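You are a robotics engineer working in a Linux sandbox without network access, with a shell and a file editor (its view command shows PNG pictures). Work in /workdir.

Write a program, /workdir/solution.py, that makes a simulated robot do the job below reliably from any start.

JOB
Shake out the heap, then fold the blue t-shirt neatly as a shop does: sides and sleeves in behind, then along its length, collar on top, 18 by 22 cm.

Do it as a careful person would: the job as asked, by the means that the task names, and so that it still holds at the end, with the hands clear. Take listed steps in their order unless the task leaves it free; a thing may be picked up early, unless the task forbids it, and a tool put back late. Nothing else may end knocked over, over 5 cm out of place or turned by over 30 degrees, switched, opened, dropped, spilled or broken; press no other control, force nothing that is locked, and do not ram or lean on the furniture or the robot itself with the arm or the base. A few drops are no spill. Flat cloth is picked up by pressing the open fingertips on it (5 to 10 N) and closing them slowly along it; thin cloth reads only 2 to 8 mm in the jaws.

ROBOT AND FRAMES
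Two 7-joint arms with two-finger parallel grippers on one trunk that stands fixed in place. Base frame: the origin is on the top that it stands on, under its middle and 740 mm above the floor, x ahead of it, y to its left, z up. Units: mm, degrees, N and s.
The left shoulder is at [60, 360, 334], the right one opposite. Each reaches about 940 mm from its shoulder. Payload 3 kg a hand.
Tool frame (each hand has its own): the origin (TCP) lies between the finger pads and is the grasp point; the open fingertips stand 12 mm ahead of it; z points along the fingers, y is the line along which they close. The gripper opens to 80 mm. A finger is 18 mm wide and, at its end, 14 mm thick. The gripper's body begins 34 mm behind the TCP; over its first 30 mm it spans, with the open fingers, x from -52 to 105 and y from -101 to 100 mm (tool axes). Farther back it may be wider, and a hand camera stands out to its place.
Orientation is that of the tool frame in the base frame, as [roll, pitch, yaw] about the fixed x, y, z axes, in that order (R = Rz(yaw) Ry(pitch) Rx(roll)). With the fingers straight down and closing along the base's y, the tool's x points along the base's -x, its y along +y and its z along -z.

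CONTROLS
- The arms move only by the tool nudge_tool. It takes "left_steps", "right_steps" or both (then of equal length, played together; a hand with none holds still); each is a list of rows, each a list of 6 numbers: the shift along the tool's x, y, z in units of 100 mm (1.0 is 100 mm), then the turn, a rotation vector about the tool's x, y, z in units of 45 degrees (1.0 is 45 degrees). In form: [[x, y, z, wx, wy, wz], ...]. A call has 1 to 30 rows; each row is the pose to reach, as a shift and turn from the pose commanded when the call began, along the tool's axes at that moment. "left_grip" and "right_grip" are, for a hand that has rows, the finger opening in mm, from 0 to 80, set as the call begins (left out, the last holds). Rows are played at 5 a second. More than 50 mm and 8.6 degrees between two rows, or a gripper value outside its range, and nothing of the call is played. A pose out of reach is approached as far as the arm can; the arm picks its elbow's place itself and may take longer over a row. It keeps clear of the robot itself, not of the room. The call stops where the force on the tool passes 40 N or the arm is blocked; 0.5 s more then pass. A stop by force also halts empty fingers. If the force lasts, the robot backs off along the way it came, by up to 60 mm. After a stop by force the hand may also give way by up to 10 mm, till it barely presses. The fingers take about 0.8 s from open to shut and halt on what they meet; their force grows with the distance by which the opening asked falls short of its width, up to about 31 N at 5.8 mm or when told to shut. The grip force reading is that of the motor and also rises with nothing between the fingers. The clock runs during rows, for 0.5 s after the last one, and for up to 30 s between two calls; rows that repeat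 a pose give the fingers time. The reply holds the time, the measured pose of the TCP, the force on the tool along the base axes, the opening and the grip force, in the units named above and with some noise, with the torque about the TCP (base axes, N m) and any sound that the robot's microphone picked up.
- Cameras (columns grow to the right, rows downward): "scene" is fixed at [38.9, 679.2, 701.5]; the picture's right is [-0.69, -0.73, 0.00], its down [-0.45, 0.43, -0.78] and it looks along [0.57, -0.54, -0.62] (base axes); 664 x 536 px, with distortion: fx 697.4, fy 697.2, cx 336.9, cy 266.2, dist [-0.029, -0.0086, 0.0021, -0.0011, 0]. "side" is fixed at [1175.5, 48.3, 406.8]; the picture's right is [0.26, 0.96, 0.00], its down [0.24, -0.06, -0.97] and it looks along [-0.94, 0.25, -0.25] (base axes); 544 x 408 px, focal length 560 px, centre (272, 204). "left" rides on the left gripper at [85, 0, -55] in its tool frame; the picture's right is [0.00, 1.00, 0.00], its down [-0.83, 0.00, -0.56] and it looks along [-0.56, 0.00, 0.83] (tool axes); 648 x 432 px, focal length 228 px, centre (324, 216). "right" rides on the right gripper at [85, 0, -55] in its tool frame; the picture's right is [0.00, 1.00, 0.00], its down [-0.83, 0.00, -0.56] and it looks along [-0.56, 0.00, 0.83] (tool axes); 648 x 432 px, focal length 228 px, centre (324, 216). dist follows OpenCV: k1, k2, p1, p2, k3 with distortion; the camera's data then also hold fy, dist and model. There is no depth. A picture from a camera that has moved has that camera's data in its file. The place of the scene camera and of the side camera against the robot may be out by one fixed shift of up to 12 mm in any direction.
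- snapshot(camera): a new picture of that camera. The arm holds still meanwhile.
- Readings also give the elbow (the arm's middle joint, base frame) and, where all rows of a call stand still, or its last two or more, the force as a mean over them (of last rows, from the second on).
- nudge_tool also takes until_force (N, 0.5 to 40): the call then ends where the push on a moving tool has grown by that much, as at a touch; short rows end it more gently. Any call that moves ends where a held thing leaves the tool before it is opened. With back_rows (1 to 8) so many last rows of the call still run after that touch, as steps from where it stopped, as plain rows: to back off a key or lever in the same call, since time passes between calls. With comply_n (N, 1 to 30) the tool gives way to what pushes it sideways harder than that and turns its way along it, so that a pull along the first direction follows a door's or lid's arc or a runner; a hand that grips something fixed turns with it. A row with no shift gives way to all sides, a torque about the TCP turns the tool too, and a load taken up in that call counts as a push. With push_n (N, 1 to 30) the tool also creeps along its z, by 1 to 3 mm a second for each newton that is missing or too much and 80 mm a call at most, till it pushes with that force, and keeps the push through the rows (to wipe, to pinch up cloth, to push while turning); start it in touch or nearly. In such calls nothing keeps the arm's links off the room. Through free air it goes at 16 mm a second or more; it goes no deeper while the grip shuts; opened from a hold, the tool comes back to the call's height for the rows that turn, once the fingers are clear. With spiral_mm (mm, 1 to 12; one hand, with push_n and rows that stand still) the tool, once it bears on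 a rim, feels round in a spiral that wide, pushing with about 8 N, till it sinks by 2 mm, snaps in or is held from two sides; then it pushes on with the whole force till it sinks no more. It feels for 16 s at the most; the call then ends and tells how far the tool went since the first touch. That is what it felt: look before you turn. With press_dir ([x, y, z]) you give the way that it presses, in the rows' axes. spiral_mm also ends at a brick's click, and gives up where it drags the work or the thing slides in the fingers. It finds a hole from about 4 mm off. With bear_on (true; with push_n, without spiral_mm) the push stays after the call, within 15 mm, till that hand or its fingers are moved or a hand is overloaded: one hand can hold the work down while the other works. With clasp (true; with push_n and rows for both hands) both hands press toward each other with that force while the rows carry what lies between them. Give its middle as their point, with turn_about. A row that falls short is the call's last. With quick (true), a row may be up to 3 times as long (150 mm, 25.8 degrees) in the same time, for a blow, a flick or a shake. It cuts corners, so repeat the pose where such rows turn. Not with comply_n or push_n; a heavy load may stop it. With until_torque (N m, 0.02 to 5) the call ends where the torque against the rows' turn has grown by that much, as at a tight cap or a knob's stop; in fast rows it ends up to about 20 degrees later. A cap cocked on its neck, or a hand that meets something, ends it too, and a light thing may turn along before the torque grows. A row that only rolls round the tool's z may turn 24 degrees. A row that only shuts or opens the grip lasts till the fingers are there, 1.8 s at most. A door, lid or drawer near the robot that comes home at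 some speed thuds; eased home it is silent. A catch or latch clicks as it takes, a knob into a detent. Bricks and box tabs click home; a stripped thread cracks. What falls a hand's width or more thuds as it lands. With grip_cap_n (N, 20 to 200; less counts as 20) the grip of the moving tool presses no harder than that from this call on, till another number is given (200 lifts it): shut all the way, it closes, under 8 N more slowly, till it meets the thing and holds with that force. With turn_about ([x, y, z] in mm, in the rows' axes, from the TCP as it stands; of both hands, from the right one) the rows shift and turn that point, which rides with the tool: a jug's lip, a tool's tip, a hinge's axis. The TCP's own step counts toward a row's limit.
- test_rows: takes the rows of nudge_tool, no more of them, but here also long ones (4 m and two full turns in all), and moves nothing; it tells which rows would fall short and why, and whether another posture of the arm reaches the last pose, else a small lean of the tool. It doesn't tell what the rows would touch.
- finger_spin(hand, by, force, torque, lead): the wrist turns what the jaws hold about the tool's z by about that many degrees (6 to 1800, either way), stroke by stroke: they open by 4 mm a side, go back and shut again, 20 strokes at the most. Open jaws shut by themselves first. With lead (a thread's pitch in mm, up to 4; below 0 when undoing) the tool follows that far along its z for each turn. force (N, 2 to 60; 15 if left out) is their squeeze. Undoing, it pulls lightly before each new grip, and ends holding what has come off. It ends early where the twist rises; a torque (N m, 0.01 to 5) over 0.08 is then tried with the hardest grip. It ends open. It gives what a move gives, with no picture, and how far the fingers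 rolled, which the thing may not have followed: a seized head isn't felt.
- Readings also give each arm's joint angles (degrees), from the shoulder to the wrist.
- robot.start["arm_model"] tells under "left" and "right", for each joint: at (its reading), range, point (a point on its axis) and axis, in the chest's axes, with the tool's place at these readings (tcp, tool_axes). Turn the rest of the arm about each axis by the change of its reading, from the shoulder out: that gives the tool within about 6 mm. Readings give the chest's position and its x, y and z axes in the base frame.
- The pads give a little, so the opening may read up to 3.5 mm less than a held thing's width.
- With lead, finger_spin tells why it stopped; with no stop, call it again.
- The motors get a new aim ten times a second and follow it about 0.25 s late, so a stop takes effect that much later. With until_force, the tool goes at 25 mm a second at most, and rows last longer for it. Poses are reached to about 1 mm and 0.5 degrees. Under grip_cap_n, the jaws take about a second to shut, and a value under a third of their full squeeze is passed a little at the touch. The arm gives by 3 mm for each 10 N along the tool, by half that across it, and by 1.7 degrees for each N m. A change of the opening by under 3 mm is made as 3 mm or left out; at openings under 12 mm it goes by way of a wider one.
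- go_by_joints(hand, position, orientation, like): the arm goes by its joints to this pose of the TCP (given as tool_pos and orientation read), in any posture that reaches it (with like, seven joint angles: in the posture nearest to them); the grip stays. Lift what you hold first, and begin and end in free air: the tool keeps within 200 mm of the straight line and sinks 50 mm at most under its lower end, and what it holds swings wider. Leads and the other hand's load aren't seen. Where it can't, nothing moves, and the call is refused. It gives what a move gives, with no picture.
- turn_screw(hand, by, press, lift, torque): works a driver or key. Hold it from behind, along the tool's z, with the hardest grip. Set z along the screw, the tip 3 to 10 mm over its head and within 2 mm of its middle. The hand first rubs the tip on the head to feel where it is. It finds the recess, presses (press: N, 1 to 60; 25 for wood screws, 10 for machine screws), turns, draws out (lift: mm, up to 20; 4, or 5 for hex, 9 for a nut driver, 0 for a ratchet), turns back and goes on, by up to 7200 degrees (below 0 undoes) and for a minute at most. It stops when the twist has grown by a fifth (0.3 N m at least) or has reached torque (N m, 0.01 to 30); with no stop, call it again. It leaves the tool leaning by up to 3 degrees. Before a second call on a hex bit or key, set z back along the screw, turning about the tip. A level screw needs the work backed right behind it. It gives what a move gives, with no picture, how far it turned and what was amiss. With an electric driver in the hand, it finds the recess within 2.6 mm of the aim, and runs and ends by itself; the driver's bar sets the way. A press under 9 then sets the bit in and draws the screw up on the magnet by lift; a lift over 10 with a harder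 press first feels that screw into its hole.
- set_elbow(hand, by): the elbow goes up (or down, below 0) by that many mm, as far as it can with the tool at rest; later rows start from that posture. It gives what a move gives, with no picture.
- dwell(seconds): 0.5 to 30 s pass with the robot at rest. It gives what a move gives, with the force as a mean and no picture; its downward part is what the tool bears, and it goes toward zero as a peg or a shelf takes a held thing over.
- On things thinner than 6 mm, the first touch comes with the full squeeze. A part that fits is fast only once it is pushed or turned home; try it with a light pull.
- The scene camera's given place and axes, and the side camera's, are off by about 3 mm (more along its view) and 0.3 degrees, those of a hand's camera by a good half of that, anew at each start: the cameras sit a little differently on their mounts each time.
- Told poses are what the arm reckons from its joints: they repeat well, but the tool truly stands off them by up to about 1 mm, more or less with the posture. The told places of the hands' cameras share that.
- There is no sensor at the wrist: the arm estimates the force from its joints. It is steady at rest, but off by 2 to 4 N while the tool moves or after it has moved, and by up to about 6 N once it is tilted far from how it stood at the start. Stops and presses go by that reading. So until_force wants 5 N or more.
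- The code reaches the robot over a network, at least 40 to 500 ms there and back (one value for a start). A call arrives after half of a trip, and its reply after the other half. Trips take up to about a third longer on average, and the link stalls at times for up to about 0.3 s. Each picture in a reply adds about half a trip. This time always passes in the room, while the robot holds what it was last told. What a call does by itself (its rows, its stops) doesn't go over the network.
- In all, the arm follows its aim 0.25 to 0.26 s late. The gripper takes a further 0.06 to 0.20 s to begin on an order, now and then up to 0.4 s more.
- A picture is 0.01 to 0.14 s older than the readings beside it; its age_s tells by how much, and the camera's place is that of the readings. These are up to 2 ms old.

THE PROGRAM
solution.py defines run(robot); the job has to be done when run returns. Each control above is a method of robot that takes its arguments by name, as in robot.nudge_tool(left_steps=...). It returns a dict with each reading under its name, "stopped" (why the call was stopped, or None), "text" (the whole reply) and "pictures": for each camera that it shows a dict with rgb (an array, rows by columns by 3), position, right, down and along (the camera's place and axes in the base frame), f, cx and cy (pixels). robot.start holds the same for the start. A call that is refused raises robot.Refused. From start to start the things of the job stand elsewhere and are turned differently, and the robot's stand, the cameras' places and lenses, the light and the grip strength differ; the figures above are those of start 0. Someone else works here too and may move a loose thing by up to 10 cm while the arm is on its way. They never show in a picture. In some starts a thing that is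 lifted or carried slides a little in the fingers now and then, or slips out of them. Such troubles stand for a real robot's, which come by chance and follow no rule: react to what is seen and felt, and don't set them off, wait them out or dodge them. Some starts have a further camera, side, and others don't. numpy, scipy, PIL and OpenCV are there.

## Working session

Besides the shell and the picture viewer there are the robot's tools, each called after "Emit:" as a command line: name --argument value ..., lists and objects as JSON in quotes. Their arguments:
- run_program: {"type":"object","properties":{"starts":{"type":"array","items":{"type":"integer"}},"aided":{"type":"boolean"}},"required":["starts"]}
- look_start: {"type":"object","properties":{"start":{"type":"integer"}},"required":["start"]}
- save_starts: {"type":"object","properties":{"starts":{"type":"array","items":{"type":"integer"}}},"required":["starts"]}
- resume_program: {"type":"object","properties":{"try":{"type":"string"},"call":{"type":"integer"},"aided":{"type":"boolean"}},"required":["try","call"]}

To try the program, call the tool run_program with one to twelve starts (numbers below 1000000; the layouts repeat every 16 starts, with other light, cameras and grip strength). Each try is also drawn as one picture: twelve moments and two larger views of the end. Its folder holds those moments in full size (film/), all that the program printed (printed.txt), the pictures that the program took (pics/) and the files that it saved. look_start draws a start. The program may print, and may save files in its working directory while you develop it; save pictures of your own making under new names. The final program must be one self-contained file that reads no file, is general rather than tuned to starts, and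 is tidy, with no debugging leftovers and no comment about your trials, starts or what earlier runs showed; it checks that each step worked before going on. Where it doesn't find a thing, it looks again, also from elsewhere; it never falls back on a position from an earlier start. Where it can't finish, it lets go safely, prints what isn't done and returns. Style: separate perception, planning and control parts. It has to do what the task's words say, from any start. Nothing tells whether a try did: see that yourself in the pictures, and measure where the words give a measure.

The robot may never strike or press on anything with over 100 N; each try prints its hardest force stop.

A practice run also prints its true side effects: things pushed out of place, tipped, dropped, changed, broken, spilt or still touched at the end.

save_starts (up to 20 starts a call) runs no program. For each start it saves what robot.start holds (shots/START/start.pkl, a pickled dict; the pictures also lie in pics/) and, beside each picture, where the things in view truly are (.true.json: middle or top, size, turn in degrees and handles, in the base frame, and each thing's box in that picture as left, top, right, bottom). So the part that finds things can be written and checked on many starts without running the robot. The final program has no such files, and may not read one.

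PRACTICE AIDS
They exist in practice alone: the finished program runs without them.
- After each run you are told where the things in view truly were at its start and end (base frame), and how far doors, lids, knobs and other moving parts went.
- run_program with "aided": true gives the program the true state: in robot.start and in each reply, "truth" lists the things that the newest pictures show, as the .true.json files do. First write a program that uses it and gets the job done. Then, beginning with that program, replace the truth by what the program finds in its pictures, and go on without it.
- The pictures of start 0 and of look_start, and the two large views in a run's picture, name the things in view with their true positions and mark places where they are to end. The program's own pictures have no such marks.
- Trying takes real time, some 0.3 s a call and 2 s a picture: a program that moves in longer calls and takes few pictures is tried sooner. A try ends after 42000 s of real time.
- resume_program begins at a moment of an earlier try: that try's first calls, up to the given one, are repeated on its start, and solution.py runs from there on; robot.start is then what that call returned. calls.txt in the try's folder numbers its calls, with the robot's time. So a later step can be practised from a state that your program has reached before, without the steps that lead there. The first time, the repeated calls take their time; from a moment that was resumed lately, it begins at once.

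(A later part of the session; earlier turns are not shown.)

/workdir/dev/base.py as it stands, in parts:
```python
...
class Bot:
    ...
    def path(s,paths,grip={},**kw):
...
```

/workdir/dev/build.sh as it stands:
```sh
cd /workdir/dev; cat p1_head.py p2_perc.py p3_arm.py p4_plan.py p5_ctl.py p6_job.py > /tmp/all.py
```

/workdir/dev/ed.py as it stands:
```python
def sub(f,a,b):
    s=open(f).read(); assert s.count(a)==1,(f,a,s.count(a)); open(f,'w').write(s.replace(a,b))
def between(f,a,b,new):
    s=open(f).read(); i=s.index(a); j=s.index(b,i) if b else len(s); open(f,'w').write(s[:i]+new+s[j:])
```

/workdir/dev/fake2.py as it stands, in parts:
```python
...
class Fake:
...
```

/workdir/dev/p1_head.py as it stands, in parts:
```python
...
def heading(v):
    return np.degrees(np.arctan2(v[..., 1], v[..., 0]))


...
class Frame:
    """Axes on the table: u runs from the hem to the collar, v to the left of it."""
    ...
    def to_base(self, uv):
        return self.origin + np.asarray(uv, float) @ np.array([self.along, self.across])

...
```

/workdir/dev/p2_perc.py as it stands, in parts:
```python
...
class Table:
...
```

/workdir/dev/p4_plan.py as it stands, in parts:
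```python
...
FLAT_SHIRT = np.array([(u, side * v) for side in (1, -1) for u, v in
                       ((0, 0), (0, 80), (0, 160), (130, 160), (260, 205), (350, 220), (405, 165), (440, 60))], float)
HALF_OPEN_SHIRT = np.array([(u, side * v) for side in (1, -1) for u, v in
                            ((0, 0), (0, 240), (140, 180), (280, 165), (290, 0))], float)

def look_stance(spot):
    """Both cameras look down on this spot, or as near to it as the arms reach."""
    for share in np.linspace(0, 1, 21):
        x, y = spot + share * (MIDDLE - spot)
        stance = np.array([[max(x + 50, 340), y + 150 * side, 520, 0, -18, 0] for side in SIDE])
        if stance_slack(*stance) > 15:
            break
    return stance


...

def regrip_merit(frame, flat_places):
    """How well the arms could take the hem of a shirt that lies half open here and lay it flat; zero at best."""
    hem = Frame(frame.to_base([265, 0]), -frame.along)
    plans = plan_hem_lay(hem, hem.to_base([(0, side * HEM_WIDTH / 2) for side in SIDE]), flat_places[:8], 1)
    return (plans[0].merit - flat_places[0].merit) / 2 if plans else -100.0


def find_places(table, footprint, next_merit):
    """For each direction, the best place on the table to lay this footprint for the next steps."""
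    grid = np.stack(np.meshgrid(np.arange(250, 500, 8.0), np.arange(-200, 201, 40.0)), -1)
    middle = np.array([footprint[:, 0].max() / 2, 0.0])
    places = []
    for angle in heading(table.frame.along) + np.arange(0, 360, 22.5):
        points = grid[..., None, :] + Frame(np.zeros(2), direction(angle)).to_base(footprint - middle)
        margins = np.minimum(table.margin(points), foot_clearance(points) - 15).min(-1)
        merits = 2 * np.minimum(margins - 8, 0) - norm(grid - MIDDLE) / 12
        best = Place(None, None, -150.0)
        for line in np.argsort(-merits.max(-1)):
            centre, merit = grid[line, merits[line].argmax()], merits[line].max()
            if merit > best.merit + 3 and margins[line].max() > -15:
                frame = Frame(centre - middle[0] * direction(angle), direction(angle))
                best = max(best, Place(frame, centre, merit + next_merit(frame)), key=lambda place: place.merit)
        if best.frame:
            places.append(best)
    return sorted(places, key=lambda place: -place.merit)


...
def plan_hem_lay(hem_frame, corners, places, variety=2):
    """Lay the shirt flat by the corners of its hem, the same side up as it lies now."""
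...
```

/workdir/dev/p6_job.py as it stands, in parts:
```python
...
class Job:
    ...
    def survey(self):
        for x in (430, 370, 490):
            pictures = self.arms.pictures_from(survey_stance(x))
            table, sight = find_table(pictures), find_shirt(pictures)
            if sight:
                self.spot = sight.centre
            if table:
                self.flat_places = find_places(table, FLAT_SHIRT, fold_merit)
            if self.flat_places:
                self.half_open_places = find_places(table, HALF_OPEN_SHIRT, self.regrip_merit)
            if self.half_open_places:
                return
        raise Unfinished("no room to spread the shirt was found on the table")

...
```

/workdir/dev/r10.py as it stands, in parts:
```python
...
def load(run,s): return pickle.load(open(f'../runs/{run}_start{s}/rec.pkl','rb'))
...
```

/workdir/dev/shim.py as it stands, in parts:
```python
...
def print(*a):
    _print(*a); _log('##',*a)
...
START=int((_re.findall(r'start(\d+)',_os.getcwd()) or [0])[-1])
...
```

```bash
cd /workdir/dev; cat pl.py; cat fake2.py; cat ed.py; ls /workdir /workdir/runs 2>/dev/null | head -80
```

```text
import sys,time; sys.path.insert(0,'/tmp'); from all import *
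from fake2 import Fake
I=lambda v:str(np.round(v).astype(int).tolist()).replace(' ','')
for n in sys.argv[1:]:
    T=Fake(int(n)).table; T=Table(T.frame,T.low+10,T.high-10); t=time.time()
    F=find_places(T,FLAT_SHIRT,fold_merit); t1=time.time()
    H=find_places(T,HALF_OPEN_SHIRT,lambda f:regrip_merit(f,F))
    print('== table',n,round(t1-t),round(time.time()-t1))
    print(' flat',*['%d:%s:%d'%(heading(p.frame.along),I(p.centre),p.merit) for p in F])
    print(' half',*['%d:%s:%d'%(heading(p.frame.along),I(p.centre),p.merit) for p in H])
    for p in H[:3]:
        hem=Frame(p.frame.to_base([265,0]),-p.frame.along); P=plan_hem_lay(hem,hem.to_base([(0,157),(0,-157)]),F,1)
        seen={}
        for q in P: seen.setdefault(round(heading(q.place.frame.along)),(round(q.slack),round(q.merit)))
        print('   from',round(heading(p.frame.along)),seen)
"""kinematic stand-in with synthetic pictures"""
import sys,pickle,json,time,glob
import numpy as np,cv2
from scipy.spatial.transform import Rotation as Ro
sys.path.insert(0,'/tmp'); import all as A
from viz import load,grid,label
rng=np.random.default_rng(0)
NOISE=[cv2.GaussianBlur(rng.normal(size=(1500,1500)).astype('f4'),(0,0),s) for s in (2,3)]; NOISE=[n/n.std() for n in NOISE]
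G=A.GRID
def poly(frame,pts):
    m=np.zeros(G.shape[:2],np.uint8); q=(frame.to_base(pts)-G[0,0])/2
    cv2.fillPoly(m,[np.round(q[:,::-1]).astype(np.int32)],1); return m>0
def sym(p): return [(u,v) for u,v in p]+[(u,-v) for u,v in p[::-1]]
class Fake:
    class Refused(Exception): pass
    def __init__(s,n,flip=False):
        s.start=pickle.load(open(f'/workdir/shots/{n}/start.pkl','rb')); s.st={k:v for k,v in s.start.items() if k!='pictures'}
        tabs=pickle.load(open('/workdir/dev/tabs.pkl','rb')); o,a,l,h=tabs.get(n,tabs[5]); h=h.copy()
        if n==8: l=np.array([-1400,-1400]);h=np.array([530,1400]);a=np.array([1.,0])
        s.table=A.Table(A.Frame(o,a),l-10,h+10)
        T=json.load(open(f'/workdir/shots/{n}/pics/000_scene.true.json'))['things'][0]
        s.tips=np.array(T['own_corners'][2:],float)[:,:2]; s.heap(); s.stage=0; s.flip=flip; s.held={}; s.min=99; s.ims=[]
    def heap(s):
        d=s.tips[0]-s.tips[1]; L=np.linalg.norm(d)/2+12; fr=A.Frame(s.tips.mean(0),A.unit(d))
        s.top=poly(fr,sym([(-L,0),(-L+45,45),(-40,80),(40,80),(L-45,45),(L,0)]))*1; s.top[poly(fr,sym([(-55,55),(55,55)]))]=2; s.bot=s.top.copy()
    def nudge_tool(s,**a):
        path={}
        for i,h in enumerate(A.NAME):
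            R=Ro.from_euler('xyz',s.st[h+'_orientation'],degrees=True); p=np.array(s.st[h+'_tool_pos'])
            if h+'_steps' in a:
                r=np.array(a[h+'_steps'],float); assert len(r)<=30
                if 0:
                    w=np.linalg.norm(np.array(s.w0[0])-s.w0[1]); r=r[:max(1,int((430-w)/2/np.linalg.norm(r[0,:3]*100)))]
                f=3 if a.get('quick') else 1; n=len(r)
                d=np.diff(np.vstack([np.zeros(6),r]),axis=0); assert np.linalg.norm(d[:,:3],axis=1).max()<=0.5*f, d
                Q=Ro.from_rotvec(np.vstack([np.zeros(3),r[:,3:]*45]),degrees=True); assert np.degrees((Q[:-1].inv()*Q[1:]).magnitude()).max()<=8.6*f
                P=p+R.apply(r[:,:3]*100); RR=R*Q[1:]
                s.st[h+'_tool_pos']=P[-1].round(1).tolist(); s.st[h+'_orientation']=RR[-1].as_euler('xyz',degrees=True).tolist()
            else: P=p[None]; RR=Ro.concatenate([R])
            e=Ro.from_matrix(RR.as_matrix()@A.FINGERS_DOWN).as_euler('xyz',degrees=True)
            path[i]=np.column_stack([P,A.unwound(i,P,e[:,2]),-e[:,1],e[:,0]])
        sl=A.stance_slack(path[0],path[1])
        if sl.min()<0: k=sl.argmin(); print('     low slack',round(sl.min()),path[0][min(k,len(path[0])-1)].round(),path[1][min(k,len(path[1])-1)].round())
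        s.w0=[s.st[h+'_tool_pos'] for h in A.NAME]
        rel={}
        for h in A.NAME:
            g=a.get(h+'_grip'); p=np.array(s.st[h+'_tool_pos'][:2])
            if g==0: s.st[h+'_finger_gap']=3.0*bool(A.sample(s.top,p)); s.held[h]=p
            elif g: 
                s.st[h+'_finger_gap']=g
                if h in s.held: rel[h]=(s.held.pop(h),p)
        if a.get('quick'): s.hang=np.mean(s.w0,0)[:2]
        if rel: s.released(rel)
        s.st['clock']+=0.2*n+0.7; s.st['stopped']=None
        return dict(s.st,pictures={})
    def set_elbow(s,**a): return dict(s.st)
    def test_rows(s,**a):
        assert all(len(v)<=30 for v in a.values()); s.tests=getattr(s,'tests',0)+1
        return dict(text='every row is in reach',stopped=None)
    def released(s,rel):
        a=np.array([v[0] for v in rel.values()]); b=np.array([v[1] for v in rel.values()])
        if s.stage==0 and len(rel)==1:
            k=A.norm(s.tips-a[0]).argmin(); s.tips[k]+=b[0]-a[0]; s.heap()
        elif s.stage==0:
            u=A.unit(s.hang-b.mean(0)); fr=A.Frame(b.mean(0)+u*255,-u)
            s.top=poly(fr,sym([(0,153),(225,158),(245,200),(258,215),(270,150)]))*1
            if s.flip: s.top[poly(fr,sym([(35,153),(265,153)]))]=2
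            s.fr=fr; s.stage=1
        elif s.stage==1:
            u=A.unit(s.hang-b.mean(0)); fr=A.Frame(b.mean(0)-u*15,u)
            same=np.sign(s.fr.from_base(a[0])[1])==np.sign(fr.from_base(b[0])[1]); assert same!=s.flip
            s.top=poly(fr,sym([(0,153),(260,160),(265,195),(340,205),(395,165),(435,50),(420,25)]))*1
            s.bot=s.top.copy(); s.bot[poly(fr,sym([(35,153),(385,153)]))]=2; s.stage=2
        else:
            d=A.unit((b-a).mean(0)); m=(a+b).mean(0)/2; k=(G-m)@d; M=G-2*k[...,None]*d
            t,bo=A.sample(s.top,M),A.sample(s.bot,M); keep=k>0
            s.top,s.bot=np.where(keep,np.where(bo>0,bo,s.top),0),np.where(keep,np.where(s.bot>0,s.bot,t),0)
    def snapshot(s,camera):
        R=Ro.from_euler('xyz',s.st[camera+'_orientation'],degrees=True); pos=s.st[camera+'_tool_pos']+R.apply([85,0,-55])
        p=dict(position=pos,right=R.apply([0,1,0]),down=R.apply([-.829,0,-.559]),along=R.apply([-.559,0,.829]),f=228,cx=324,cy=216)
        c,r=np.meshgrid(np.arange(648),np.arange(432)); ray=p['along']+((c-324)/228)[...,None]*p['right']+((r-216)/228)[...,None]*p['down']
        hit=lambda z:(pos+ray*((z-pos[2])/np.minimum(ray[...,2],-.01))[...,None])[...,:2]
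        tex=lambda k,q,sc:NOISE[k][(q[...,0]/sc).astype(int)%1500,(q[...,1]/sc).astype(int)%1500][...,None]
        q=hit(0); im=np.where((s.table.margin(q)>0)[...,None],np.array([170,135,90])*(1+.03*tex(0,q,2)),np.array([170,150,120])*(1+.15*tex(1,hit(-740),6)))
        q=hit(5); k=A.sample(s.top,q)*(q[...,0]>5); im[k>0]=(60,85,150); im[(k==2)&((q[...,0]+q[...,1]*.3)%20<9)]=(220,220,220)
        p['rgb']=np.clip(cv2.GaussianBlur(im,(0,0),.7)+rng.normal(size=im.shape)*1.5,0,255).astype(np.uint8)
        return dict(stopped=None,pictures={camera:p})
if __name__=='__main__':
    for x in sys.argv[1:]:
        print('=====',x); f=Fake(int(x.rstrip('f')),x.endswith('f')); t=time.time(); A.run(f); print('  clock',round(f.st['clock']),'cpu',round(time.time()-t))
def sub(f,a,b):
    s=open(f).read(); assert s.count(a)==1,(f,a,s.count(a)); open(f,'w').write(s.replace(a,b))
def between(f,a,b,new):
    s=open(f).read(); i=s.index(a); j=s.index(b,i) if b else len(s); open(f,'w').write(s[:i]+new+s[j:])
/workdir:
dev
pics
runs
shots
solution.py
start0
v

/workdir/runs:
002_start1
003_start1
004_start11
004_start12
004_start13
004_start14
004_start15
004_start2
004_start3
004_start5
004_start6
004_start7
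004_start8
004_start9
005_start11
005_start13
005_start14
005_start15
005_start3
005_start9
006_start11
006_start14
006_start2
006_start3
006_start6
006_start9
007_start11
007_start19
007_start27
007_start3
007_start35
007_start43
008_start50
008_start51
008_start56
008_start57
008_start58
008_start61
009_start12
009_start13
009_start2
009_start3
009_start8
009_start9
010_start64
010_start66
010_start67
010_start72
010_start73
010_start77
011_start67
012_start64
013_start80
013_start81
013_start82
013_start83
013_start84
013_start86
013_start87
013_start88
013_start89
013_start92
013_start93
013_start94
```

```bash
cd /workdir/dev; sh build.sh; (python pl.py 9 5 > /tmp/o1.txt 2>&1 &) ; python pl.py 13 2 > /tmp/o2.txt 2>&1; sleep 15; cat /tmp/o1.txt /tmp/o2.txt; python - <<'E'
import pickle,numpy as np
t=pickle.load(open('tabs.pkl','rb'))
for k,v in sorted(t.items()): print(k,[np.round(x,2).tolist() for x in v])
E
```

```text
== table 9 18 49
 flat -179:[306,0]:-54 113:[298,80]:-60 91:[306,40]:-60 -111:[298,-80]:-68 -21:[298,-120]:-71 -89:[306,-40]:-78 23:[290,120]:-92 -66:[274,0]:-103 158:[274,-80]:-111 68:[274,0]:-112 -44:[282,-200]:-115 -134:[274,80]:-116 136:[274,-160]:-130 1:[306,0]:-131 46:[282,-40]:-140 -156:[274,80]:-149
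 half 1:[386,0]:-15 -21:[338,0]:-20 23:[338,0]:-20 -44:[314,0]:-26 -66:[322,40]:-29 68:[322,-40]:-29 46:[322,0]:-30 91:[290,40]:-34 -179:[386,0]:-35 -89:[290,-40]:-37 -156:[306,-40]:-40 -134:[250,120]:-44 -111:[250,-80]:-45 136:[258,-120]:-47 158:[298,40]:-51 113:[250,80]:-55
   from 1 {-179: (21, -82), 114: (27, -105), -112: (22, -116), 91: (1, -144), 158: (22, -151), -89: (-4, -172), -156: (31, -189), -134: (-13, -231), 46: (-28, -338)}
   from -22 {-179: (21, -84), 114: (27, -101), -112: (22, -119), 91: (1, -140), 158: (22, -149), -89: (-4, -175), -156: (20, -191), 136: (9, -218), 68: (-9, -230), -134: (-13, -233), -66: (-21, -265), 46: (-27, -321)}
   from 24 {-179: (21, -84), 114: (27, -107), -112: (22, -113), 91: (1, -146), 158: (22, -154), -89: (-4, -169), -134: (21, -176), -156: (24, -187), -66: (-2, -206), 136: (0, -241), 68: (-15, -258)}
== table 5 10 55
 flat 90:[410,0]:0 180:[410,0]:0 -90:[410,0]:0 112:[394,0]:-1 -112:[394,0]:-1 67:[378,0]:-2 -67:[378,0]:-2 135:[362,0]:-4 -135:[362,0]:-4 0:[410,-40]:-21 157:[362,-120]:-23 -157:[362,120]:-23 45:[378,40]:-29 -45:[378,-40]:-29 22:[394,160]:-43 -22:[394,-160]:-45
 half 0:[410,0]:-11 -22:[410,0]:-13 22:[410,0]:-13 45:[410,0]:-15 -45:[410,0]:-15 67:[410,0]:-19 -67:[410,0]:-19 90:[386,0]:-22 -90:[386,0]:-22 157:[402,0]:-25 -157:[402,0]:-25 180:[410,0]:-26 135:[354,0]:-28 -135:[354,0]:-28 112:[354,0]:-29 -112:[354,0]:-29
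   from 0 {180: (44, -24), 135: (21, -42), -135: (21, -42), 112: (30, -46), -112: (30, -46), 158: (29, -55), -158: (29, -55), 90: (7, -72), -90: (7, -72)}
   from -22 {180: (44, -27), 135: (21, -40), 112: (30, -44), -135: (21, -46), -112: (30, -50), 158: (29, -54), -158: (29, -59), 90: (7, -69), -90: (7, -75), 68: (-30, -182), -67: (-28, -188), 45: (-24, -201)}
   from 23 {180: (44, -27), -135: (21, -40), -112: (30, -44), 135: (21, -46), 112: (30, -50), -158: (29, -54), 158: (29, -59), -90: (7, -69), 90: (7, -75), -67: (-30, -182), 68: (-28, -188), -45: (-24, -201)}
== table 13 23 68
 flat -90:[362,-40]:-17 90:[362,40]:-17 180:[362,0]:-30 -112:[346,-80]:-42 112:[346,80]:-42 67:[322,0]:-67 -67:[322,0]:-67 135:[306,-80]:-73 -135:[306,80]:-73 -45:[338,-80]:-84 45:[338,80]:-84 -22:[346,-120]:-85 22:[346,120]:-85 0:[362,0]:-94 -157:[314,80]:-112 157:[314,-80]:-112
 half 0:[410,0]:-18 -22:[394,0]:-21 22:[394,0]:-21 45:[370,-40]:-27 -45:[370,40]:-27 67:[378,0]:-31 -67:[378,0]:-31 90:[338,-40]:-34 -90:[338,40]:-34 157:[354,0]:-42 -157:[354,0]:-42 135:[306,-120]:-43 -135:[306,120]:-43 180:[410,0]:-47 -112:[306,200]:-49 112:[306,-200]:-49
   from 0 {180: (44, -54), -112: (27, -85), 112: (27, -85), -90: (-5, -114), 90: (-5, -114), 135: (11, -137), -135: (11, -137), -158: (20, -148), 158: (20, -148)}
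   from -22 {180: (44, -57), 112: (27, -82), -112: (27, -88), 90: (-5, -112), -90: (-5, -117), 135: (23, -133), -135: (11, -140), 158: (20, -147), -158: (20, -151), 68: (-23, -223), -67: (-21, -229), 45: (-19, -245)}
   from 23 {180: (44, -57), -112: (27, -82), 112: (27, -88), -90: (-5, -112), 90: (-5, -117), -135: (23, -134), 135: (11, -140), -158: (20, -147), 158: (20, -151), -67: (-23, -223), 68: (-21, -229), -45: (-19, -245)}
== table 2 7 30
 flat 135:[370,120]:-10 -135:[370,120]:-10 45:[370,120]:-38 22:[322,120]:-71 112:[306,120]:-89 -112:[306,120]:-109 -157:[314,80]:-112 -45:[370,120]:-119 67:[274,40]:-121 -67:[346,120]:-129
 half -45:[394,40]:-17 -22:[338,40]:-21 -67:[330,80]:-24 0:[338,80]:-24 22:[354,80]:-26 135:[394,40]:-27 -112:[362,120]:-28 -90:[338,80]:-30 45:[338,120]:-32 -135:[338,120]:-33 112:[322,80]:-40 90:[338,160]:-48 157:[322,80]:-51 67:[330,160]:-52 -157:[250,80]:-79 180:[298,120]:-113
   from -45 {135: (44, -39), -135: (23, -55), 112: (6, -154), -158: (20, -155), 68: (-10, -239), -112: (-24, -278)}
   from -22 {135: (44, -40), -135: (23, -50), -158: (20, -149), 112: (6, -154), -112: (-7, -227), 68: (-10, -251)}
   from -67 {135: (25, -40), -135: (23, -59), 112: (6, -150), -158: (20, -159), 68: (-10, -230), -112: (-18, -252)}
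2 [[200.0, 0.0], [0.71, 0.71], [-230.0, -265.0], [435.0, 485.0]]
3 [[200.0, 0.0], [0.02, 1.0], [-755.0, -450.0], [430.0, 1400.0]]
5 [[200.0, 0.0], [1.0, 0.0], [-1400.0, -420.0], [440.0, 765.0]]
6 [[200.0, 0.0], [0.69, 0.72], [-1400.0, -305.0], [495.0, 440.0]]
7 [[200.0, 0.0], [0.71, 0.71], [-420.0, -310.0], [485.0, 450.0]]
8 [[200.0, 0.0], [1.0, 0.05], [-1400.0, -440.0], [1400.0, 735.0]]
9 [[200.0, 0.0], [1.0, 0.02], [-1400.0, -750.0], [340.0, 420.0]]
11 [[200.0, 0.0], [1.0, 0.0], [-1400.0, -765.0], [440.0, 420.0]]
12 [[200.0, 0.0], [0.69, 0.72], [-475.0, -355.0], [445.0, 395.0]]
13 [[200.0, 0.0], [1.0, 0.0], [-1400.0, -605.0], [390.0, 570.0]]
14 [[200.0, 0.0], [0.72, 0.69], [-1400.0, -305.0], [490.0, 460.0]]
15 [[200.0, 0.0], [0.71, 0.71], [-450.0, -360.0], [730.0, 390.0]]
```

```bash
cd /workdir/runs; for s in 80 81 82 83 84 86 87 88 89 92 93 94; do echo "== $s"; cat 013_start$s/printed.txt | head -20 | tr '\n' ';'; echo; done; ls /workdir/shots; python - <<'E'
import json,numpy as np,glob
for n in range(16):
    try: T=json.load(open(f'/workdir/shots/{n}/pics/000_scene.true.json'))['things'][0]
    except Exception as e: print(n,e); continue
    c=np.array(T['own_corners'])[:,:2]; d=c[2]-c[3]
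    print(n,c.round().astype(int).tolist(),'sleeve line',round(np.degrees(np.arctan2(d[1],d[0]))),T.get('neck'))
E
```

```text
== 80
Shaking the heap out by two corners;Shaking the shirt out by its hem;Folding a side in;Folding a side in;Folding the collar end over;The folded shirt measures 190 by 232 mm;Not right yet: not square;The shirt is not folded as asked: not square;
== 81
Shaking the heap out by two corners;Shaking the shirt out by its hem;Folding a side in;Folding a side in;Folding the collar end over;Setback: an arm fell short of its aim;The folded shirt measures 195 by 223 mm;The shirt is folded;
== 82
Shaking the heap out by two corners;Shaking the shirt out by its hem;Folding a side in;Folding a side in;Folding the collar end over;The folded shirt measures 174 by 223 mm;The shirt is folded;
== 83
Shaking the heap out by two corners;Shaking the shirt out by its hem;Not flat yet: body not spread, wrong length, shoulders not spread;Shaking the shirt out by its hem;Not flat yet: body not spread, wrong length, shoulders not spread;Shaking the heap out by two corners;Shaking the heap out by two corners;Shaking the shirt out by its hem;The shirt is not folded as asked: the shirt could not be laid flat;
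== 84
Shaking the heap out by two corners;Shaking the shirt out by its hem;Shaking the heap out by two corners;Shaking the shirt out by its hem;Folding a side in;Folding a side in;Folding the collar end over;The folded shirt measures 191 by 221 mm;The shirt is folded;
== 86
Shaking the heap out by two corners;Shaking the shirt out by its hem;Folding a side in;Folding a side in;Folding the collar end over;The folded shirt measures 200 by 204 mm;Not right yet: wrong width;The shirt is not folded as asked: wrong width;
== 87
Shaking the heap out by two corners;Shaking the shirt out by its hem;Folding a side in;Folding a side in;Folding the collar end over;The folded shirt measures 171 by 206 mm;The shirt is folded;
== 88
Shaking the heap out by two corners;Shaking the heap out by two corners;Shaking the shirt out by its hem;Not flat yet: body not spread, wrong length, shoulders not spread;Shaking the shirt out by its hem;Not flat yet: body not spread, wrong length, shoulders not spread;Shaking the heap out by two corners;Shaking the heap out by two corners;Setback: the cloth slipped out of the fingers;The shirt is not folded as asked: the shirt could not be laid flat;
== 89
Shaking the heap out by two corners;Shaking the heap out by two corners;Shaking the heap out by two corners;Shaking the heap out by two corners;Shaking the heap out by two corners;Shaking the heap out by two corners;The shirt is not folded as asked: the shirt could not be laid flat;
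== 92
Shaking the heap out by two corners;Shaking the shirt out by its hem;Folding a side in;Folding a side in;Folding the collar end over;Setback: the cloth slipped out of the fingers;The folded shirt measures 177 by 199 mm;The shirt is folded;
== 93
Shaking the heap out by two corners;Shaking the shirt out by its hem;Folding a side in;Folding a side in;Folding the collar end over;Not right yet: the fold is out of reach;The shirt is not folded as asked: the fold is out of reach;
== 94
Shaking the heap out by two corners;Shaking the shirt out by its hem;Folding a side in;Folding a side in;Folding the collar end over;The folded shirt measures 195 by 214 mm;Not right yet: not square;The shirt is not folded as asked: not square;
0
1
10
11
12
13
14
15
2
3
4
5
6
7
8
9
0 [[576, 376], [503, 378], [461, 487], [540, 299]] sleeve line 113 [417.0, 416.0, 5.0]
1 [[518, 366], [445, 363], [396, 469], [487, 286]] sleeve line 116 [356.0, 396.0, 5.0]
2 [[396, -48], [328, -22], [326, 95], [337, -109]] sleeve line 93 [260.0, 43.0, 5.0]
3 [[505, -15], [432, -9], [397, 102], [465, -91]] sleeve line 109 [348.0, 34.0, 5.0]
4 [[558, 392], [487, 405], [462, 519], [512, 321]] sleeve line 104 [407.0, 456.0, 5.0]
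5 [[540, 435], [469, 417], [400, 511], [527, 351]] sleeve line 128 [376.0, 431.0, 5.0]
6 [[368, -47], [309, -4], [338, 109], [294, -90]] sleeve line 78 [261.0, 78.0, 5.0]
7 [[410, -77], [372, -15], [441, 79], [326, -90]] sleeve line 56 [358.0, 78.0, 5.0]
8 [[137, -53], [206, -29], [283, -117], [143, 32]] sleeve line -47 [300.0, -35.0, 5.0]
9 [[378, 14], [306, 5], [249, 107], [355, -68]] sleeve line 121 [215.0, 31.0, 5.0]
10 [[566, 476], [496, 456], [424, 548], [555, 391]] sleeve line 130 [402.0, 468.0, 5.0]
11 [[523, -21], [450, -14], [415, 97], [483, -96]] sleeve line 109 [367.0, 29.0, 5.0]
12 [[393, -191], [341, -141], [384, -32], [315, -224]] sleeve line 70 [304.0, -54.0, 5.0]
13 [[480, 228], [408, 216], [348, 316], [459, 145]] sleeve line 123 [317.0, 239.0, 5.0]
14 [[446, -31], [384, 7], [403, 122], [377, -80]] sleeve line 83 [329.0, 84.0, 5.0]
15 [[602, 119], [553, 172], [601, 278], [522, 90]] sleeve line 67 [520.0, 261.0, 5.0]
```

```bash
cd /workdir/dev; cat > /tmp/e.py <<'E'
from ed import *
between('p4_plan.py','def regrip_merit','def find_places','')
sub('p4_plan.py','def find_places(table, footprint, next_merit):','def find_places(table, footprint, next_merit=lambda frame: 0.0):')
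sub('p6_job.py','''                self.flat_places = find_places(table, FLAT_SHIRT, fold_merit)
            if self.flat_places:
                self.half_open_places = find_places(table, HALF_OPEN_SHIRT, self.regrip_merit)
            if self.half_open_places:
                return
''','''                self.flat_places = find_places(table, FLAT_SHIRT, fold_merit)
                self.half_open_places = find_places(table, HALF_OPEN_SHIRT)
            if self.flat_places and self.half_open_places:
                return
''')
between('p6_job.py','    def regrip_merit','    def look','')
E
PYTHONPATH=. python /tmp/e.py; sh build.sh
cat > pl.py <<'E'
import sys,time,json; sys.path.insert(0,'/tmp'); from all import *
from fake2 import Fake
I=lambda v:str(np.round(v).astype(int).tolist()).replace(' ','')
for n in sys.argv[1:]:
    f=Fake(int(n)); T=f.table; T=Table(T.frame,T.low+10,T.high-10); t=time.time()
    F=find_places(T,FLAT_SHIRT,fold_merit); t1=time.time()
    H=find_places(T,HALF_OPEN_SHIRT)
    print('== table',n,round(t1-t),round(time.time()-t1))
    print(' flat',*['%d:%s:%d'%(heading(p.frame.along),I(p.centre),p.merit) for p in F[:9]])
    print(' half',*['%d:%s:%d'%(heading(p.frame.along),I(p.centre),p.merit) for p in H[:9]])
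    for p in [p for p in H if round(heading(p.frame.along)/22.5)%2==0]:
        hem=Frame(p.frame.to_base([265,0]),-p.frame.along); P=plan_hem_lay(hem,hem.to_base([(0,157),(0,-157)]),F[:9],1)
        seen={}
        for q in P: seen.setdefault(round(heading(q.place.frame.along)),(round(q.slack),round(q.merit)))
        print('   from',round(heading(p.frame.along)),dict(list(seen.items())[:4]))
E
(python pl.py 9 5 7 > /tmp/o1.txt 2>&1 &) ; python pl.py 13 2 12 > /tmp/o2.txt 2>&1; sleep 10; cat /tmp/o1.txt /tmp/o2.txt
```

```text
== table 9 17 0
 flat -179:[306,0]:-54 113:[298,80]:-60 91:[306,40]:-60 -111:[298,-80]:-68 -21:[298,-120]:-71 -89:[306,-40]:-78 23:[290,120]:-92 -66:[274,0]:-103 158:[274,-80]:-111
 half 1:[386,0]:-2 -179:[386,0]:-2 23:[338,0]:-6 -21:[338,0]:-6 -44:[314,0]:-8 68:[322,-40]:-8 -66:[322,40]:-8 46:[314,40]:-8 158:[306,0]:-8
   from 1 {-179: (21, -82), 114: (27, -105), -112: (22, -116), 91: (1, -144)}
   from -179 {91: (14, -121), -89: (13, -140), 114: (-4, -161), -66: (15, -162)}
   from -44 {-179: (21, -93), 114: (23, -102), -112: (21, -125), 91: (14, -125)}
   from 46 {-179: (21, -99), 114: (24, -117), -112: (7, -137), -89: (13, -143)}
   from 91 {-179: (14, -118), -112: (14, -126), -89: (13, -133), -66: (15, -161)}
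   from -89 {114: (19, -112), -179: (19, -112), 91: (14, -114), 158: (19, -168)}
   from 136 {-112: (-4, -160), -89: (-4, -163), -66: (-4, -187)}
   from -134 {91: (-4, -143), 114: (-4, -149), -179: (-13, -176), -66: (-4, -208)}
== table 5 11 0
 flat 90:[410,0]:0 180:[410,0]:0 -90:[410,0]:0 112:[394,0]:-1 -112:[394,0]:-1 67:[378,0]:-2 -67:[378,0]:-2 135:[362,0]:-4 -135:[362,0]:-4
 half 0:[410,0]:0 22:[410,0]:0 45:[410,0]:0 67:[410,0]:0 180:[410,0]:0 -67:[410,0]:0 -45:[410,0]:0 -22:[410,0]:0 157:[402,0]:0
   from 0 {180: (44, -24), 135: (21, -42), -135: (21, -42), 112: (30, -46)}
   from 45 {180: (27, -31), -135: (21, -38), -112: (30, -42), 135: (21, -50)}
   from 180 {-112: (24, -52), 112: (24, -52), 135: (19, -64), -135: (19, -64)}
   from -45 {180: (27, -31), 135: (21, -38), 112: (30, -42), -135: (21, -50)}
   from 90 {-112: (30, -42), -135: (21, -43), 180: (29, -44), -90: (7, -63)}
   from -90 {112: (30, -42), 135: (21, -43), 180: (29, -44), 90: (7, -63)}
   from 135 {-112: (24, -47), -135: (22, -58), 180: (15, -61), -90: (14, -71)}
   from -135 {112: (24, -47), 135: (22, -58), 180: (15, -61), 90: (14, -71)}
== table 7 11 0
 flat -135:[394,80]:-6 135:[354,40]:-7 -112:[378,120]:-10 112:[370,120]:-10 45:[402,160]:-13 -157:[378,80]:-21 -45:[394,80]:-35 22:[378,160]:-57 -67:[330,40]:-80
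 half 135:[410,0]:0 -45:[410,0]:0 -67:[394,40]:-3 -22:[394,40]:-3 -112:[378,40]:-4 22:[378,40]:-4 -90:[362,40]:-5 0:[362,40]:-5 112:[346,40]:-6
   from 135 {-135: (18, -61), -112: (15, -62), -158: (18, -78), -45: (15, -79)}
   from -45 {135: (44, -37), -135: (23, -51), -158: (24, -58), 112: (14, -63)}
   from -90 {135: (21, -45), 112: (14, -62), -135: (20, -65), -158: (23, -67)}
   from 0 {135: (44, -40), -135: (23, -43), -158: (24, -49), 112: (14, -66)}
   from 45 {-135: (23, -43), 135: (26, -54), -158: (24, -58), -112: (24, -61)}
   from -135 {135: (19, -54), 112: (14, -70), -45: (13, -97), 45: (-8, -117)}
   from 90 {-112: (26, -58), -135: (16, -68), -45: (15, -87), -158: (2, -104)}
   from 180 {-112: (-3, -105), -135: (-3, -111), -45: (-3, -118), 45: (-8, -121)}
== table 13 22 0
 flat -90:[362,-40]:-17 90:[362,40]:-17 180:[362,0]:-30 -112:[346,-80]:-42 112:[346,80]:-42 67:[322,0]:-67 -67:[322,0]:-67 135:[306,-80]:-73 -135:[306,80]:-73
 half 0:[410,0]:0 180:[410,0]:0 22:[394,0]:-1 -22:[394,0]:-1 67:[378,0]:-2 -67:[378,0]:-2 45:[370,0]:-3 -45:[370,0]:-3 157:[354,0]:-4
   from 0 {180: (44, -54), -112: (27, -85), 112: (27, -85), -90: (-5, -114)}
   from 180 {68: (14, -117), -67: (14, -117), 90: (-11, -127), -90: (-11, -127)}
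   from 45 {180: (26, -68), -112: (26, -79), 112: (26, -92), -90: (-5, -109)}
   from -45 {180: (26, -68), 112: (26, -79), -112: (26, -92), 90: (-5, -109)}
   from 90 {-112: (27, -80), 180: (18, -82), -90: (-5, -105), -67: (20, -112)}
   from -90 {112: (27, -80), 180: (18, -82), 90: (-5, -105), 68: (20, -112)}
   from 135 {-67: (19, -112), -90: (1, -114), -135: (19, -127), 180: (1, -132)}
   from -135 {68: (19, -112), 90: (1, -114), 135: (19, -127), 180: (1, -132)}
== table 2 8 0
 flat 135:[370,120]:-10 -135:[370,120]:-10 45:[370,120]:-38 22:[322,120]:-71 112:[306,120]:-89 -112:[306,120]:-109 -157:[314,80]:-112 -45:[370,120]:-119 67:[274,40]:-121
 half 135:[394,40]:-3 -45:[394,40]:-3 -67:[338,40]:-7 -22:[338,40]:-7 -112:[354,80]:-8 22:[354,80]:-8 -90:[338,80]:-8 0:[338,80]:-8 112:[322,80]:-9
   from 135 {-135: (23, -59), 45: (14, -105), -45: (22, -155), -158: (21, -163)}
   from -45 {135: (44, -39), -135: (23, -55), 112: (6, -154), -158: (20, -155)}
   from -90 {135: (22, -53), -135: (22, -65), 112: (6, -155), -158: (20, -164)}
   from 0 {135: (44, -42), -135: (23, -47), -158: (20, -146), 112: (6, -157)}
   from 45 {-135: (21, -73), 135: (7, -85), -112: (16, -170), 112: (6, -172)}
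   from -135 {135: (5, -98), 45: (3, -115), 112: (5, -179), 68: (-10, -226)}
   from 180 {}
   from 90 {-135: (14, -78), -45: (22, -166), -112: (16, -168), 45: (-13, -169)}
== table 12 10 0
 flat 136:[410,40]:-3 -134:[410,40]:-3 46:[410,80]:-6 -44:[410,80]:-6 -156:[394,40]:-7 68:[354,0]:-10 -66:[394,40]:-10 113:[378,80]:-25 91:[346,40]:-31
 half 136:[410,0]:0 -66:[410,0]:0 -44:[410,0]:0 -21:[410,0]:0 -111:[394,0]:-1 23:[394,0]:-1 -89:[386,0]:-2 0:[386,0]:-2 113:[402,40]:-3
   from 136 {-44: (16, -47), -66: (18, -58), -134: (16, -59), -156: (16, -65)}
   from -44 {136: (44, -32), -156: (30, -40), -134: (23, -47), 114: (26, -59)}
   from -89 {136: (32, -39), 114: (26, -60), -156: (19, -63), -134: (21, -63)}
   from 1 {-156: (31, -33), -134: (31, -36), 136: (44, -36), 114: (26, -63)}
   from 46 {-134: (24, -36), -156: (29, -41), 136: (22, -48), -44: (16, -67)}
   from -134 {136: (23, -48), -44: (16, -56), 68: (15, -61), 46: (15, -63)}
   from 91 {-134: (24, -43), -156: (22, -52), -44: (16, -55), -66: (18, -61)}
   from -179 {-44: (16, -49), -66: (18, -62), 46: (15, -62), -134: (1, -96)}
```

```bash
cd /workdir/dev; (python fake2.py 9 13 > /tmp/o1.txt 2>&1 &) ; python fake2.py 3 2 > /tmp/o2.txt 2>&1; sleep 30; cat /tmp/o1.txt /tmp/o2.txt | cut -c1-170
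```

```text
===== 9
Shaking the shirt out by two corners
Shaking the shirt out by its hem
Folding a side in
     low slack -4 [111. 150.  88. -89. -28.   0.] [ 167. -167.   88.   91.  -23.    6.]
Tucking the side in
Folding a side in
Folding the collar end over
The folded shirt measures 190 by 221 mm
Smoothing the collar
The folded shirt measures 192 by 220 mm
The shirt is folded
  clock 149 cpu 26
===== 13
Shaking the shirt out by two corners
Shaking the shirt out by its hem
Folding a side in
Tucking the side in
Folding a side in
     low slack -10 [113. 134.  80. -67. -24.   0.] [ 189. -181.   80.   98.  -23.    5.]
     low slack -3 [113. 134.  27. -67. -24.   0.] [ 189. -181.   27.   93.  -24.    0.]
     low slack -3 [113. 134.  27. -67. -24.   0.] [ 189. -181.   27.   93.  -24.    0.]
     low slack -2 [115. 135.  34. -67. -24.   0.] [ 193. -179.   42.   93.  -24.    0.]
Folding the collar end over
The folded shirt measures 190 by 220 mm
Smoothing the collar
The folded shirt measures 190 by 219 mm
The shirt is folded
  clock 157 cpu 30
===== 3
Shaking the shirt out by two corners
Shaking the shirt out by its hem
Folding a side in
Tucking the side in
Folding a side in
Folding the collar end over
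The folded shirt measures 191 by 218 mm
Smoothing the collar
The folded shirt measures 191 by 220 mm
The shirt is folded
  clock 149 cpu 19
===== 2
Shaking the shirt out by two corners
Shaking the shirt out by its hem
Folding a side in
Tucking the side in
Folding a side in
Folding the collar end over
The folded shirt measures 188 by 221 mm
Smoothing the collar
The folded shirt measures 189 by 221 mm
The shirt is folded
  clock 152 cpu 15
```

```bash
cd /workdir/dev; cp shim.py /tmp/shim14.py; cat >> /tmp/shim14.py <<'E'
ROLL_LIFT = 40.0 if START in (96,99,102,104,106,109) else 75.0
E
cat /tmp/all.py /tmp/shim14.py > ../solution.py; cp /tmp/all.py old12/all14.py
```

```text
(no output)
```

Emit:
run_program --starts '[105,109,104,99,96,98,101,102,103,106,108,111]' --aided true

```text
start 105: the program ran to its end; ended at 184 s after 116 calls; force stops 1, the hardest at 46 N; side effects: none; picture: runs/014_start105/film.png
truly, at the start (base frame, mm): blue t-shirt middle [299.0, 9.0, 32.0], its own corners (two of the hem, then the upper outer ends) [[378.0, 14.0, 1.0], [306.0, 5.0, 1.0], [249.0, 107.0, 1.0], [355.0, -68.0, 1.0]], the middle of its top edge [215.0, 30.0, 5.0], 21% lying open
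truly, at the end (base frame, mm): blue t-shirt middle [299.0, 81.0, 14.0], its own corners (two of the hem, then the upper outer ends) [[265.0, 147.0, 17.0], [331.0, 162.0, 9.0], [355.0, 101.0, 12.0], [239.0, 65.0, 18.0]], the middle of its top edge [315.0, 200.0, 2.0], 29% lying open
Shaking the shirt out by two corners
Shaking the shirt out by its hem
Folding a side in
Folding a side in
Folding the collar end over
The folded shirt measures 188 by 225 mm
Smoothing the collar
The folded shirt measures 188 by 225 mm
The shirt is folded

start 109: the program ran to its end; ended at 193 s after 114 calls; force stops 0; side effects: none; picture: runs/014_start109/film.png
truly, at the start (base frame, mm): blue t-shirt middle [401.0, 220.0, 32.0], its own corners (two of the hem, then the upper outer ends) [[480.0, 227.0, 1.0], [408.0, 216.0, 1.0], [348.0, 316.0, 1.0], [459.0, 145.0, 1.0]], the middle of its top edge [317.0, 239.0, 5.0], 21% lying open
truly, at the end (base frame, mm): blue t-shirt middle [376.0, -224.0, 15.0], its own corners (two of the hem, then the upper outer ends) [[472.0, -302.0, 8.0], [357.0, -335.0, 10.0], [309.0, -217.0, 12.0], [402.0, -186.0, 20.0]], the middle of its top edge [401.0, -309.0, 12.0], 29% lying open
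Shaking the shirt out by two corners
Shaking the shirt out by its hem
Folding a side in
Folding a side in
Folding the collar end over
The folded shirt measures 190 by 215 mm
Smoothing the collar
The folded shirt measures 191 by 215 mm
The shirt is folded

start 104: the program ran to its end; ended at 211 s after 159 calls; force stops 0; side effects: none; picture: runs/014_start104/film.png
truly, at the start (base frame, mm): blue t-shirt middle [213.0, -31.0, 32.0], its own corners (two of the hem, then the upper outer ends) [[137.0, -53.0, 1.0], [206.0, -29.0, 1.0], [283.0, -117.0, 1.0], [143.0, 32.0, 1.0]], the middle of its top edge [300.0, -35.0, 5.0], 21% lying open
truly, at the end (base frame, mm): blue t-shirt middle [514.0, 97.0, 15.0], its own corners (two of the hem, then the upper outer ends) [[579.0, 169.0, 12.0], [614.0, 140.0, 10.0], [543.0, 42.0, 9.0], [472.0, 120.0, 15.0]], the middle of its top edge [597.0, 143.0, 18.0], 26% lying open
Shaking the shirt out by two corners
Shaking the shirt out by two corners
Shaking the shirt out by its hem
Folding a side in
Folding a side in
Folding the collar end over
The folded shirt measures 182 by 214 mm
Smoothing the collar
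The folded shirt measures 184 by 210 mm
The shirt is folded

start 99: the program ran to its end; ended at 232 s after 120 calls; force stops 0; side effects: none; picture: runs/014_start99/film.png
truly, at the start (base frame, mm): blue t-shirt middle [426.0, -5.0, 32.0], its own corners (two of the hem, then the upper outer ends) [[505.0, -15.0, 1.0], [432.0, -9.0, 1.0], [397.0, 102.0, 1.0], [465.0, -91.0, 1.0]], the middle of its top edge [348.0, 34.0, 5.0], 20% lying open
truly, at the end (base frame, mm): blue t-shirt middle [476.0, 197.0, 14.0], its own corners (two of the hem, then the upper outer ends) [[493.0, 292.0, 18.0], [556.0, 267.0, 8.0], [497.0, 179.0, 10.0], [447.0, 173.0, 5.0]], the middle of its top edge [509.0, 287.0, 27.0], 26% lying open
Shaking the shirt out by two corners
Shaking the shirt out by its hem
Folding a side in
Folding a side in
Folding the collar end over
The folded shirt measures 179 by 215 mm
Smoothing the collar
The folded shirt measures 181 by 212 mm
The shirt is folded

start 96: the program ran to its end; ended at 190 s after 135 calls; force stops 1, the hardest at 48 N; side effects: none; picture: runs/014_start96/film.png
truly, at the start (base frame, mm): blue t-shirt middle [497.0, 382.0, 32.0], its own corners (two of the hem, then the upper outer ends) [[576.0, 376.0, 1.0], [503.0, 378.0, 1.0], [461.0, 487.0, 1.0], [541.0, 298.0, 1.0]], the middle of its top edge [417.0, 416.0, 5.0], 21% lying open
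truly, at the end (base frame, mm): blue t-shirt middle [319.0, -96.0, 14.0], its own corners (two of the hem, then the upper outer ends) [[266.0, -179.0, 10.0], [212.0, -111.0, 10.0], [331.0, -107.0, 30.0], [371.0, -109.0, 16.0]], the middle of its top edge [249.0, -179.0, 2.0], 28% lying open
Shaking the shirt out by two corners
Shaking the shirt out by its hem
Folding a side in
Setback: stopped in row 1 (right hand): the force on the tool passed its limit at 48 N (the readings are from after the stop); the commanded pose is now the measured one
Tucking the side in
Folding a side in
Folding the collar end over
The folded shirt measures 193 by 223 mm
Smoothing the collar
The folded shirt measures 194 by 220 mm
The shirt is folded

start 98: the program ran to its end; ended at 236 s after 169 calls; force stops 0; side effects: none; picture: runs/014_start98/film.png
truly, at the start (base frame, mm): blue t-shirt middle [324.0, -15.0, 32.0], its own corners (two of the hem, then the upper outer ends) [[396.0, -48.0, 1.0], [328.0, -22.0, 1.0], [326.0, 95.0, 1.0], [337.0, -109.0, 1.0]], the middle of its top edge [260.0, 43.0, 5.0], 20% lying open
truly, at the end (base frame, mm): blue t-shirt middle [454.0, 222.0, 14.0], its own corners (two of the hem, then the upper outer ends) [[488.0, 298.0, 9.0], [515.0, 242.0, 9.0], [500.0, 233.0, 12.0], [395.0, 234.0, 18.0]], the middle of its top edge [508.0, 329.0, 4.0], 27% lying open
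Shaking the shirt out by two corners
Shaking the shirt out by its hem
Folding a side in
Folding a side in
Folding the collar end over
Setback: an arm fell short of its aim
Folding the collar end over
The folded shirt measures 212 by 203 mm
Smoothing the collar
The folded shirt measures 190 by 225 mm
The shirt is folded

start 101: the program ran to its end; ended at 253 s after 156 calls; force stops 1, the hardest at 72 N; side effects: none; picture: runs/014_start101/film.png
truly, at the start (base frame, mm): blue t-shirt middle [462.0, 420.0, 32.0], its own corners (two of the hem, then the upper outer ends) [[540.0, 435.0, 1.0], [469.0, 417.0, 1.0], [400.0, 511.0, 1.0], [527.0, 351.0, 1.0]], the middle of its top edge [376.0, 431.0, 5.0], 21% lying open
truly, at the end (base frame, mm): blue t-shirt middle [463.0, 114.0, 13.0], its own corners (two of the hem, then the upper outer ends) [[447.0, 212.0, 9.0], [507.0, 180.0, 9.0], [548.0, 87.0, 12.0], [475.0, 141.0, 13.0]], the middle of its top edge [533.0, 202.0, 2.0], 29% lying open
Drawing a corner within reach of both hands
Shaking the shirt out by two corners
Shaking the shirt out by its hem
Folding a side in
Folding a side in
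Folding the collar end over
The folded shirt measures 193 by 204 mm
Smoothing the collar
The folded shirt measures 190 by 222 mm
The shirt is folded

start 102: the program ran to its end; ended at 249 s after 142 calls; force stops 2, the hardest at 48 N; side effects: none; picture: runs/014_start102/film.png
truly, at the start (base frame, mm): blue t-shirt middle [307.0, 4.0, 32.0], its own corners (two of the hem, then the upper outer ends) [[368.0, -47.0, 1.0], [309.0, -4.0, 1.0], [338.0, 109.0, 1.0], [294.0, -90.0, 1.0]], the middle of its top edge [261.0, 78.0, 5.0], 20% lying open
truly, at the end (base frame, mm): blue t-shirt middle [486.0, 161.0, 13.0], its own corners (two of the hem, then the upper outer ends) [[508.0, 265.0, 13.0], [562.0, 218.0, 10.0], [496.0, 162.0, 23.0], [479.0, 185.0, 4.0]], the middle of its top edge [572.0, 226.0, 8.0], 27% lying open
Shaking the shirt out by two corners
Setback: stopped in row 1 (right hand): the force on the tool passed its limit at 48 N (the readings are from after the stop); the commanded pose is now the measured one
Shaking the shirt out by two corners
Shaking the shirt out by its hem
Folding a side in
Folding a side in
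Folding the collar end over
The folded shirt measures 182 by 210 mm
Smoothing the collar
The folded shirt measures 183 by 223 mm
The shirt is folded

start 103: the program ran to its end; ended at 210 s after 125 calls; force stops 0; side effects: none; picture: runs/014_start103/film.png
truly, at the start (base frame, mm): blue t-shirt middle [373.0, -8.0, 32.0], its own corners (two of the hem, then the upper outer ends) [[410.0, -78.0, 1.0], [372.0, -15.0, 1.0], [441.0, 79.0, 1.0], [326.0, -90.0, 1.0]], the middle of its top edge [358.0, 78.0, 5.0], 21% lying open
truly, at the end (base frame, mm): blue t-shirt middle [312.0, 180.0, 13.0], its own corners (two of the hem, then the upper outer ends) [[223.0, 205.0, 9.0], [266.0, 241.0, 15.0], [327.0, 225.0, 11.0], [296.0, 181.0, 5.0]], the middle of its top edge [238.0, 261.0, 2.0], 27% lying open
Shaking the shirt out by two corners
Shaking the shirt out by its hem
Folding a side in
Folding a side in
Folding the collar end over
The folded shirt measures 179 by 223 mm
Smoothing the collar
The folded shirt measures 178 by 225 mm
The shirt is folded

start 106: the program ran to its end; ended at 257 s after 170 calls; force stops 1, the hardest at 62 N; side effects: none; picture: runs/014_start106/film.png
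truly, at the start (base frame, mm): blue t-shirt middle [489.0, 458.0, 32.0], its own corners (two of the hem, then the upper outer ends) [[566.0, 475.0, 1.0], [496.0, 456.0, 1.0], [424.0, 548.0, 1.0], [555.0, 391.0, 1.0]], the middle of its top edge [402.0, 467.0, 5.0], 20% lying open
truly, at the end (base frame, mm): blue t-shirt middle [310.0, -176.0, 15.0], its own corners (two of the hem, then the upper outer ends) [[264.0, -263.0, 13.0], [222.0, -227.0, 16.0], [283.0, -129.0, 15.0], [330.0, -160.0, 5.0]], the middle of its top edge [244.0, -256.0, 16.0], 26% lying open
Drawing a corner within reach of both hands
Shaking the shirt out by two corners
Shaking the shirt out by two corners
Shaking the shirt out by two corners
Shaking the shirt out by its hem
Folding a side in
Folding a side in
Folding the collar end over
The folded shirt measures 176 by 210 mm
Smoothing the collar
Not right yet: an arm fell short of its aim
The shirt is not folded as asked: an arm fell short of its aim

start 108: the program ran to its end; ended at 253 s after 131 calls; force stops 1, the hardest at 53 N; side effects: none; picture: runs/014_start108/film.png
truly, at the start (base frame, mm): blue t-shirt middle [339.0, -133.0, 32.0], its own corners (two of the hem, then the upper outer ends) [[393.0, -191.0, 1.0], [341.0, -141.0, 1.0], [384.0, -32.0, 1.0], [315.0, -224.0, 1.0]], the middle of its top edge [304.0, -54.0, 5.0], 20% lying open
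truly, at the end (base frame, mm): blue t-shirt middle [311.0, 124.0, 15.0], its own corners (two of the hem, then the upper outer ends) [[252.0, 151.0, 8.0], [284.0, 232.0, 8.0], [385.0, 147.0, 17.0], [256.0, 105.0, 15.0]], the middle of its top edge [273.0, 224.0, 7.0], 26% lying open
Shaking the shirt out by two corners
Shaking the shirt out by two corners
Shaking the shirt out by its hem
Folding a side in
Folding a side in
Folding the collar end over
The folded shirt measures 184 by 208 mm
Smoothing the collar
The folded shirt measures 183 by 213 mm
The shirt is folded

start 111: the program ran to its end; ended at 180 s after 115 calls; force stops 0; side effects: none; picture: runs/014_start111/film.png
truly, at the start (base frame, mm): blue t-shirt middle [551.0, 180.0, 32.0], its own corners (two of the hem, then the upper outer ends) [[602.0, 119.0, 1.0], [553.0, 172.0, 1.0], [601.0, 278.0, 1.0], [522.0, 90.0, 1.0]], the middle of its top edge [520.0, 261.0, 5.0], 20% lying open
truly, at the end (base frame, mm): blue t-shirt middle [431.0, 211.0, 13.0], its own corners (two of the hem, then the upper outer ends) [[435.0, 282.0, 8.0], [479.0, 255.0, 9.0], [430.0, 232.0, 22.0], [375.0, 272.0, 12.0]], the middle of its top edge [486.0, 319.0, 2.0], 28% lying open
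Shaking the shirt out by two corners
Shaking the shirt out by its hem
Folding a side in
Folding a side in
Folding the collar end over
The folded shirt measures 184 by 234 mm
Smoothing the collar
The folded shirt measures 183 by 235 mm
The shirt is folded
```

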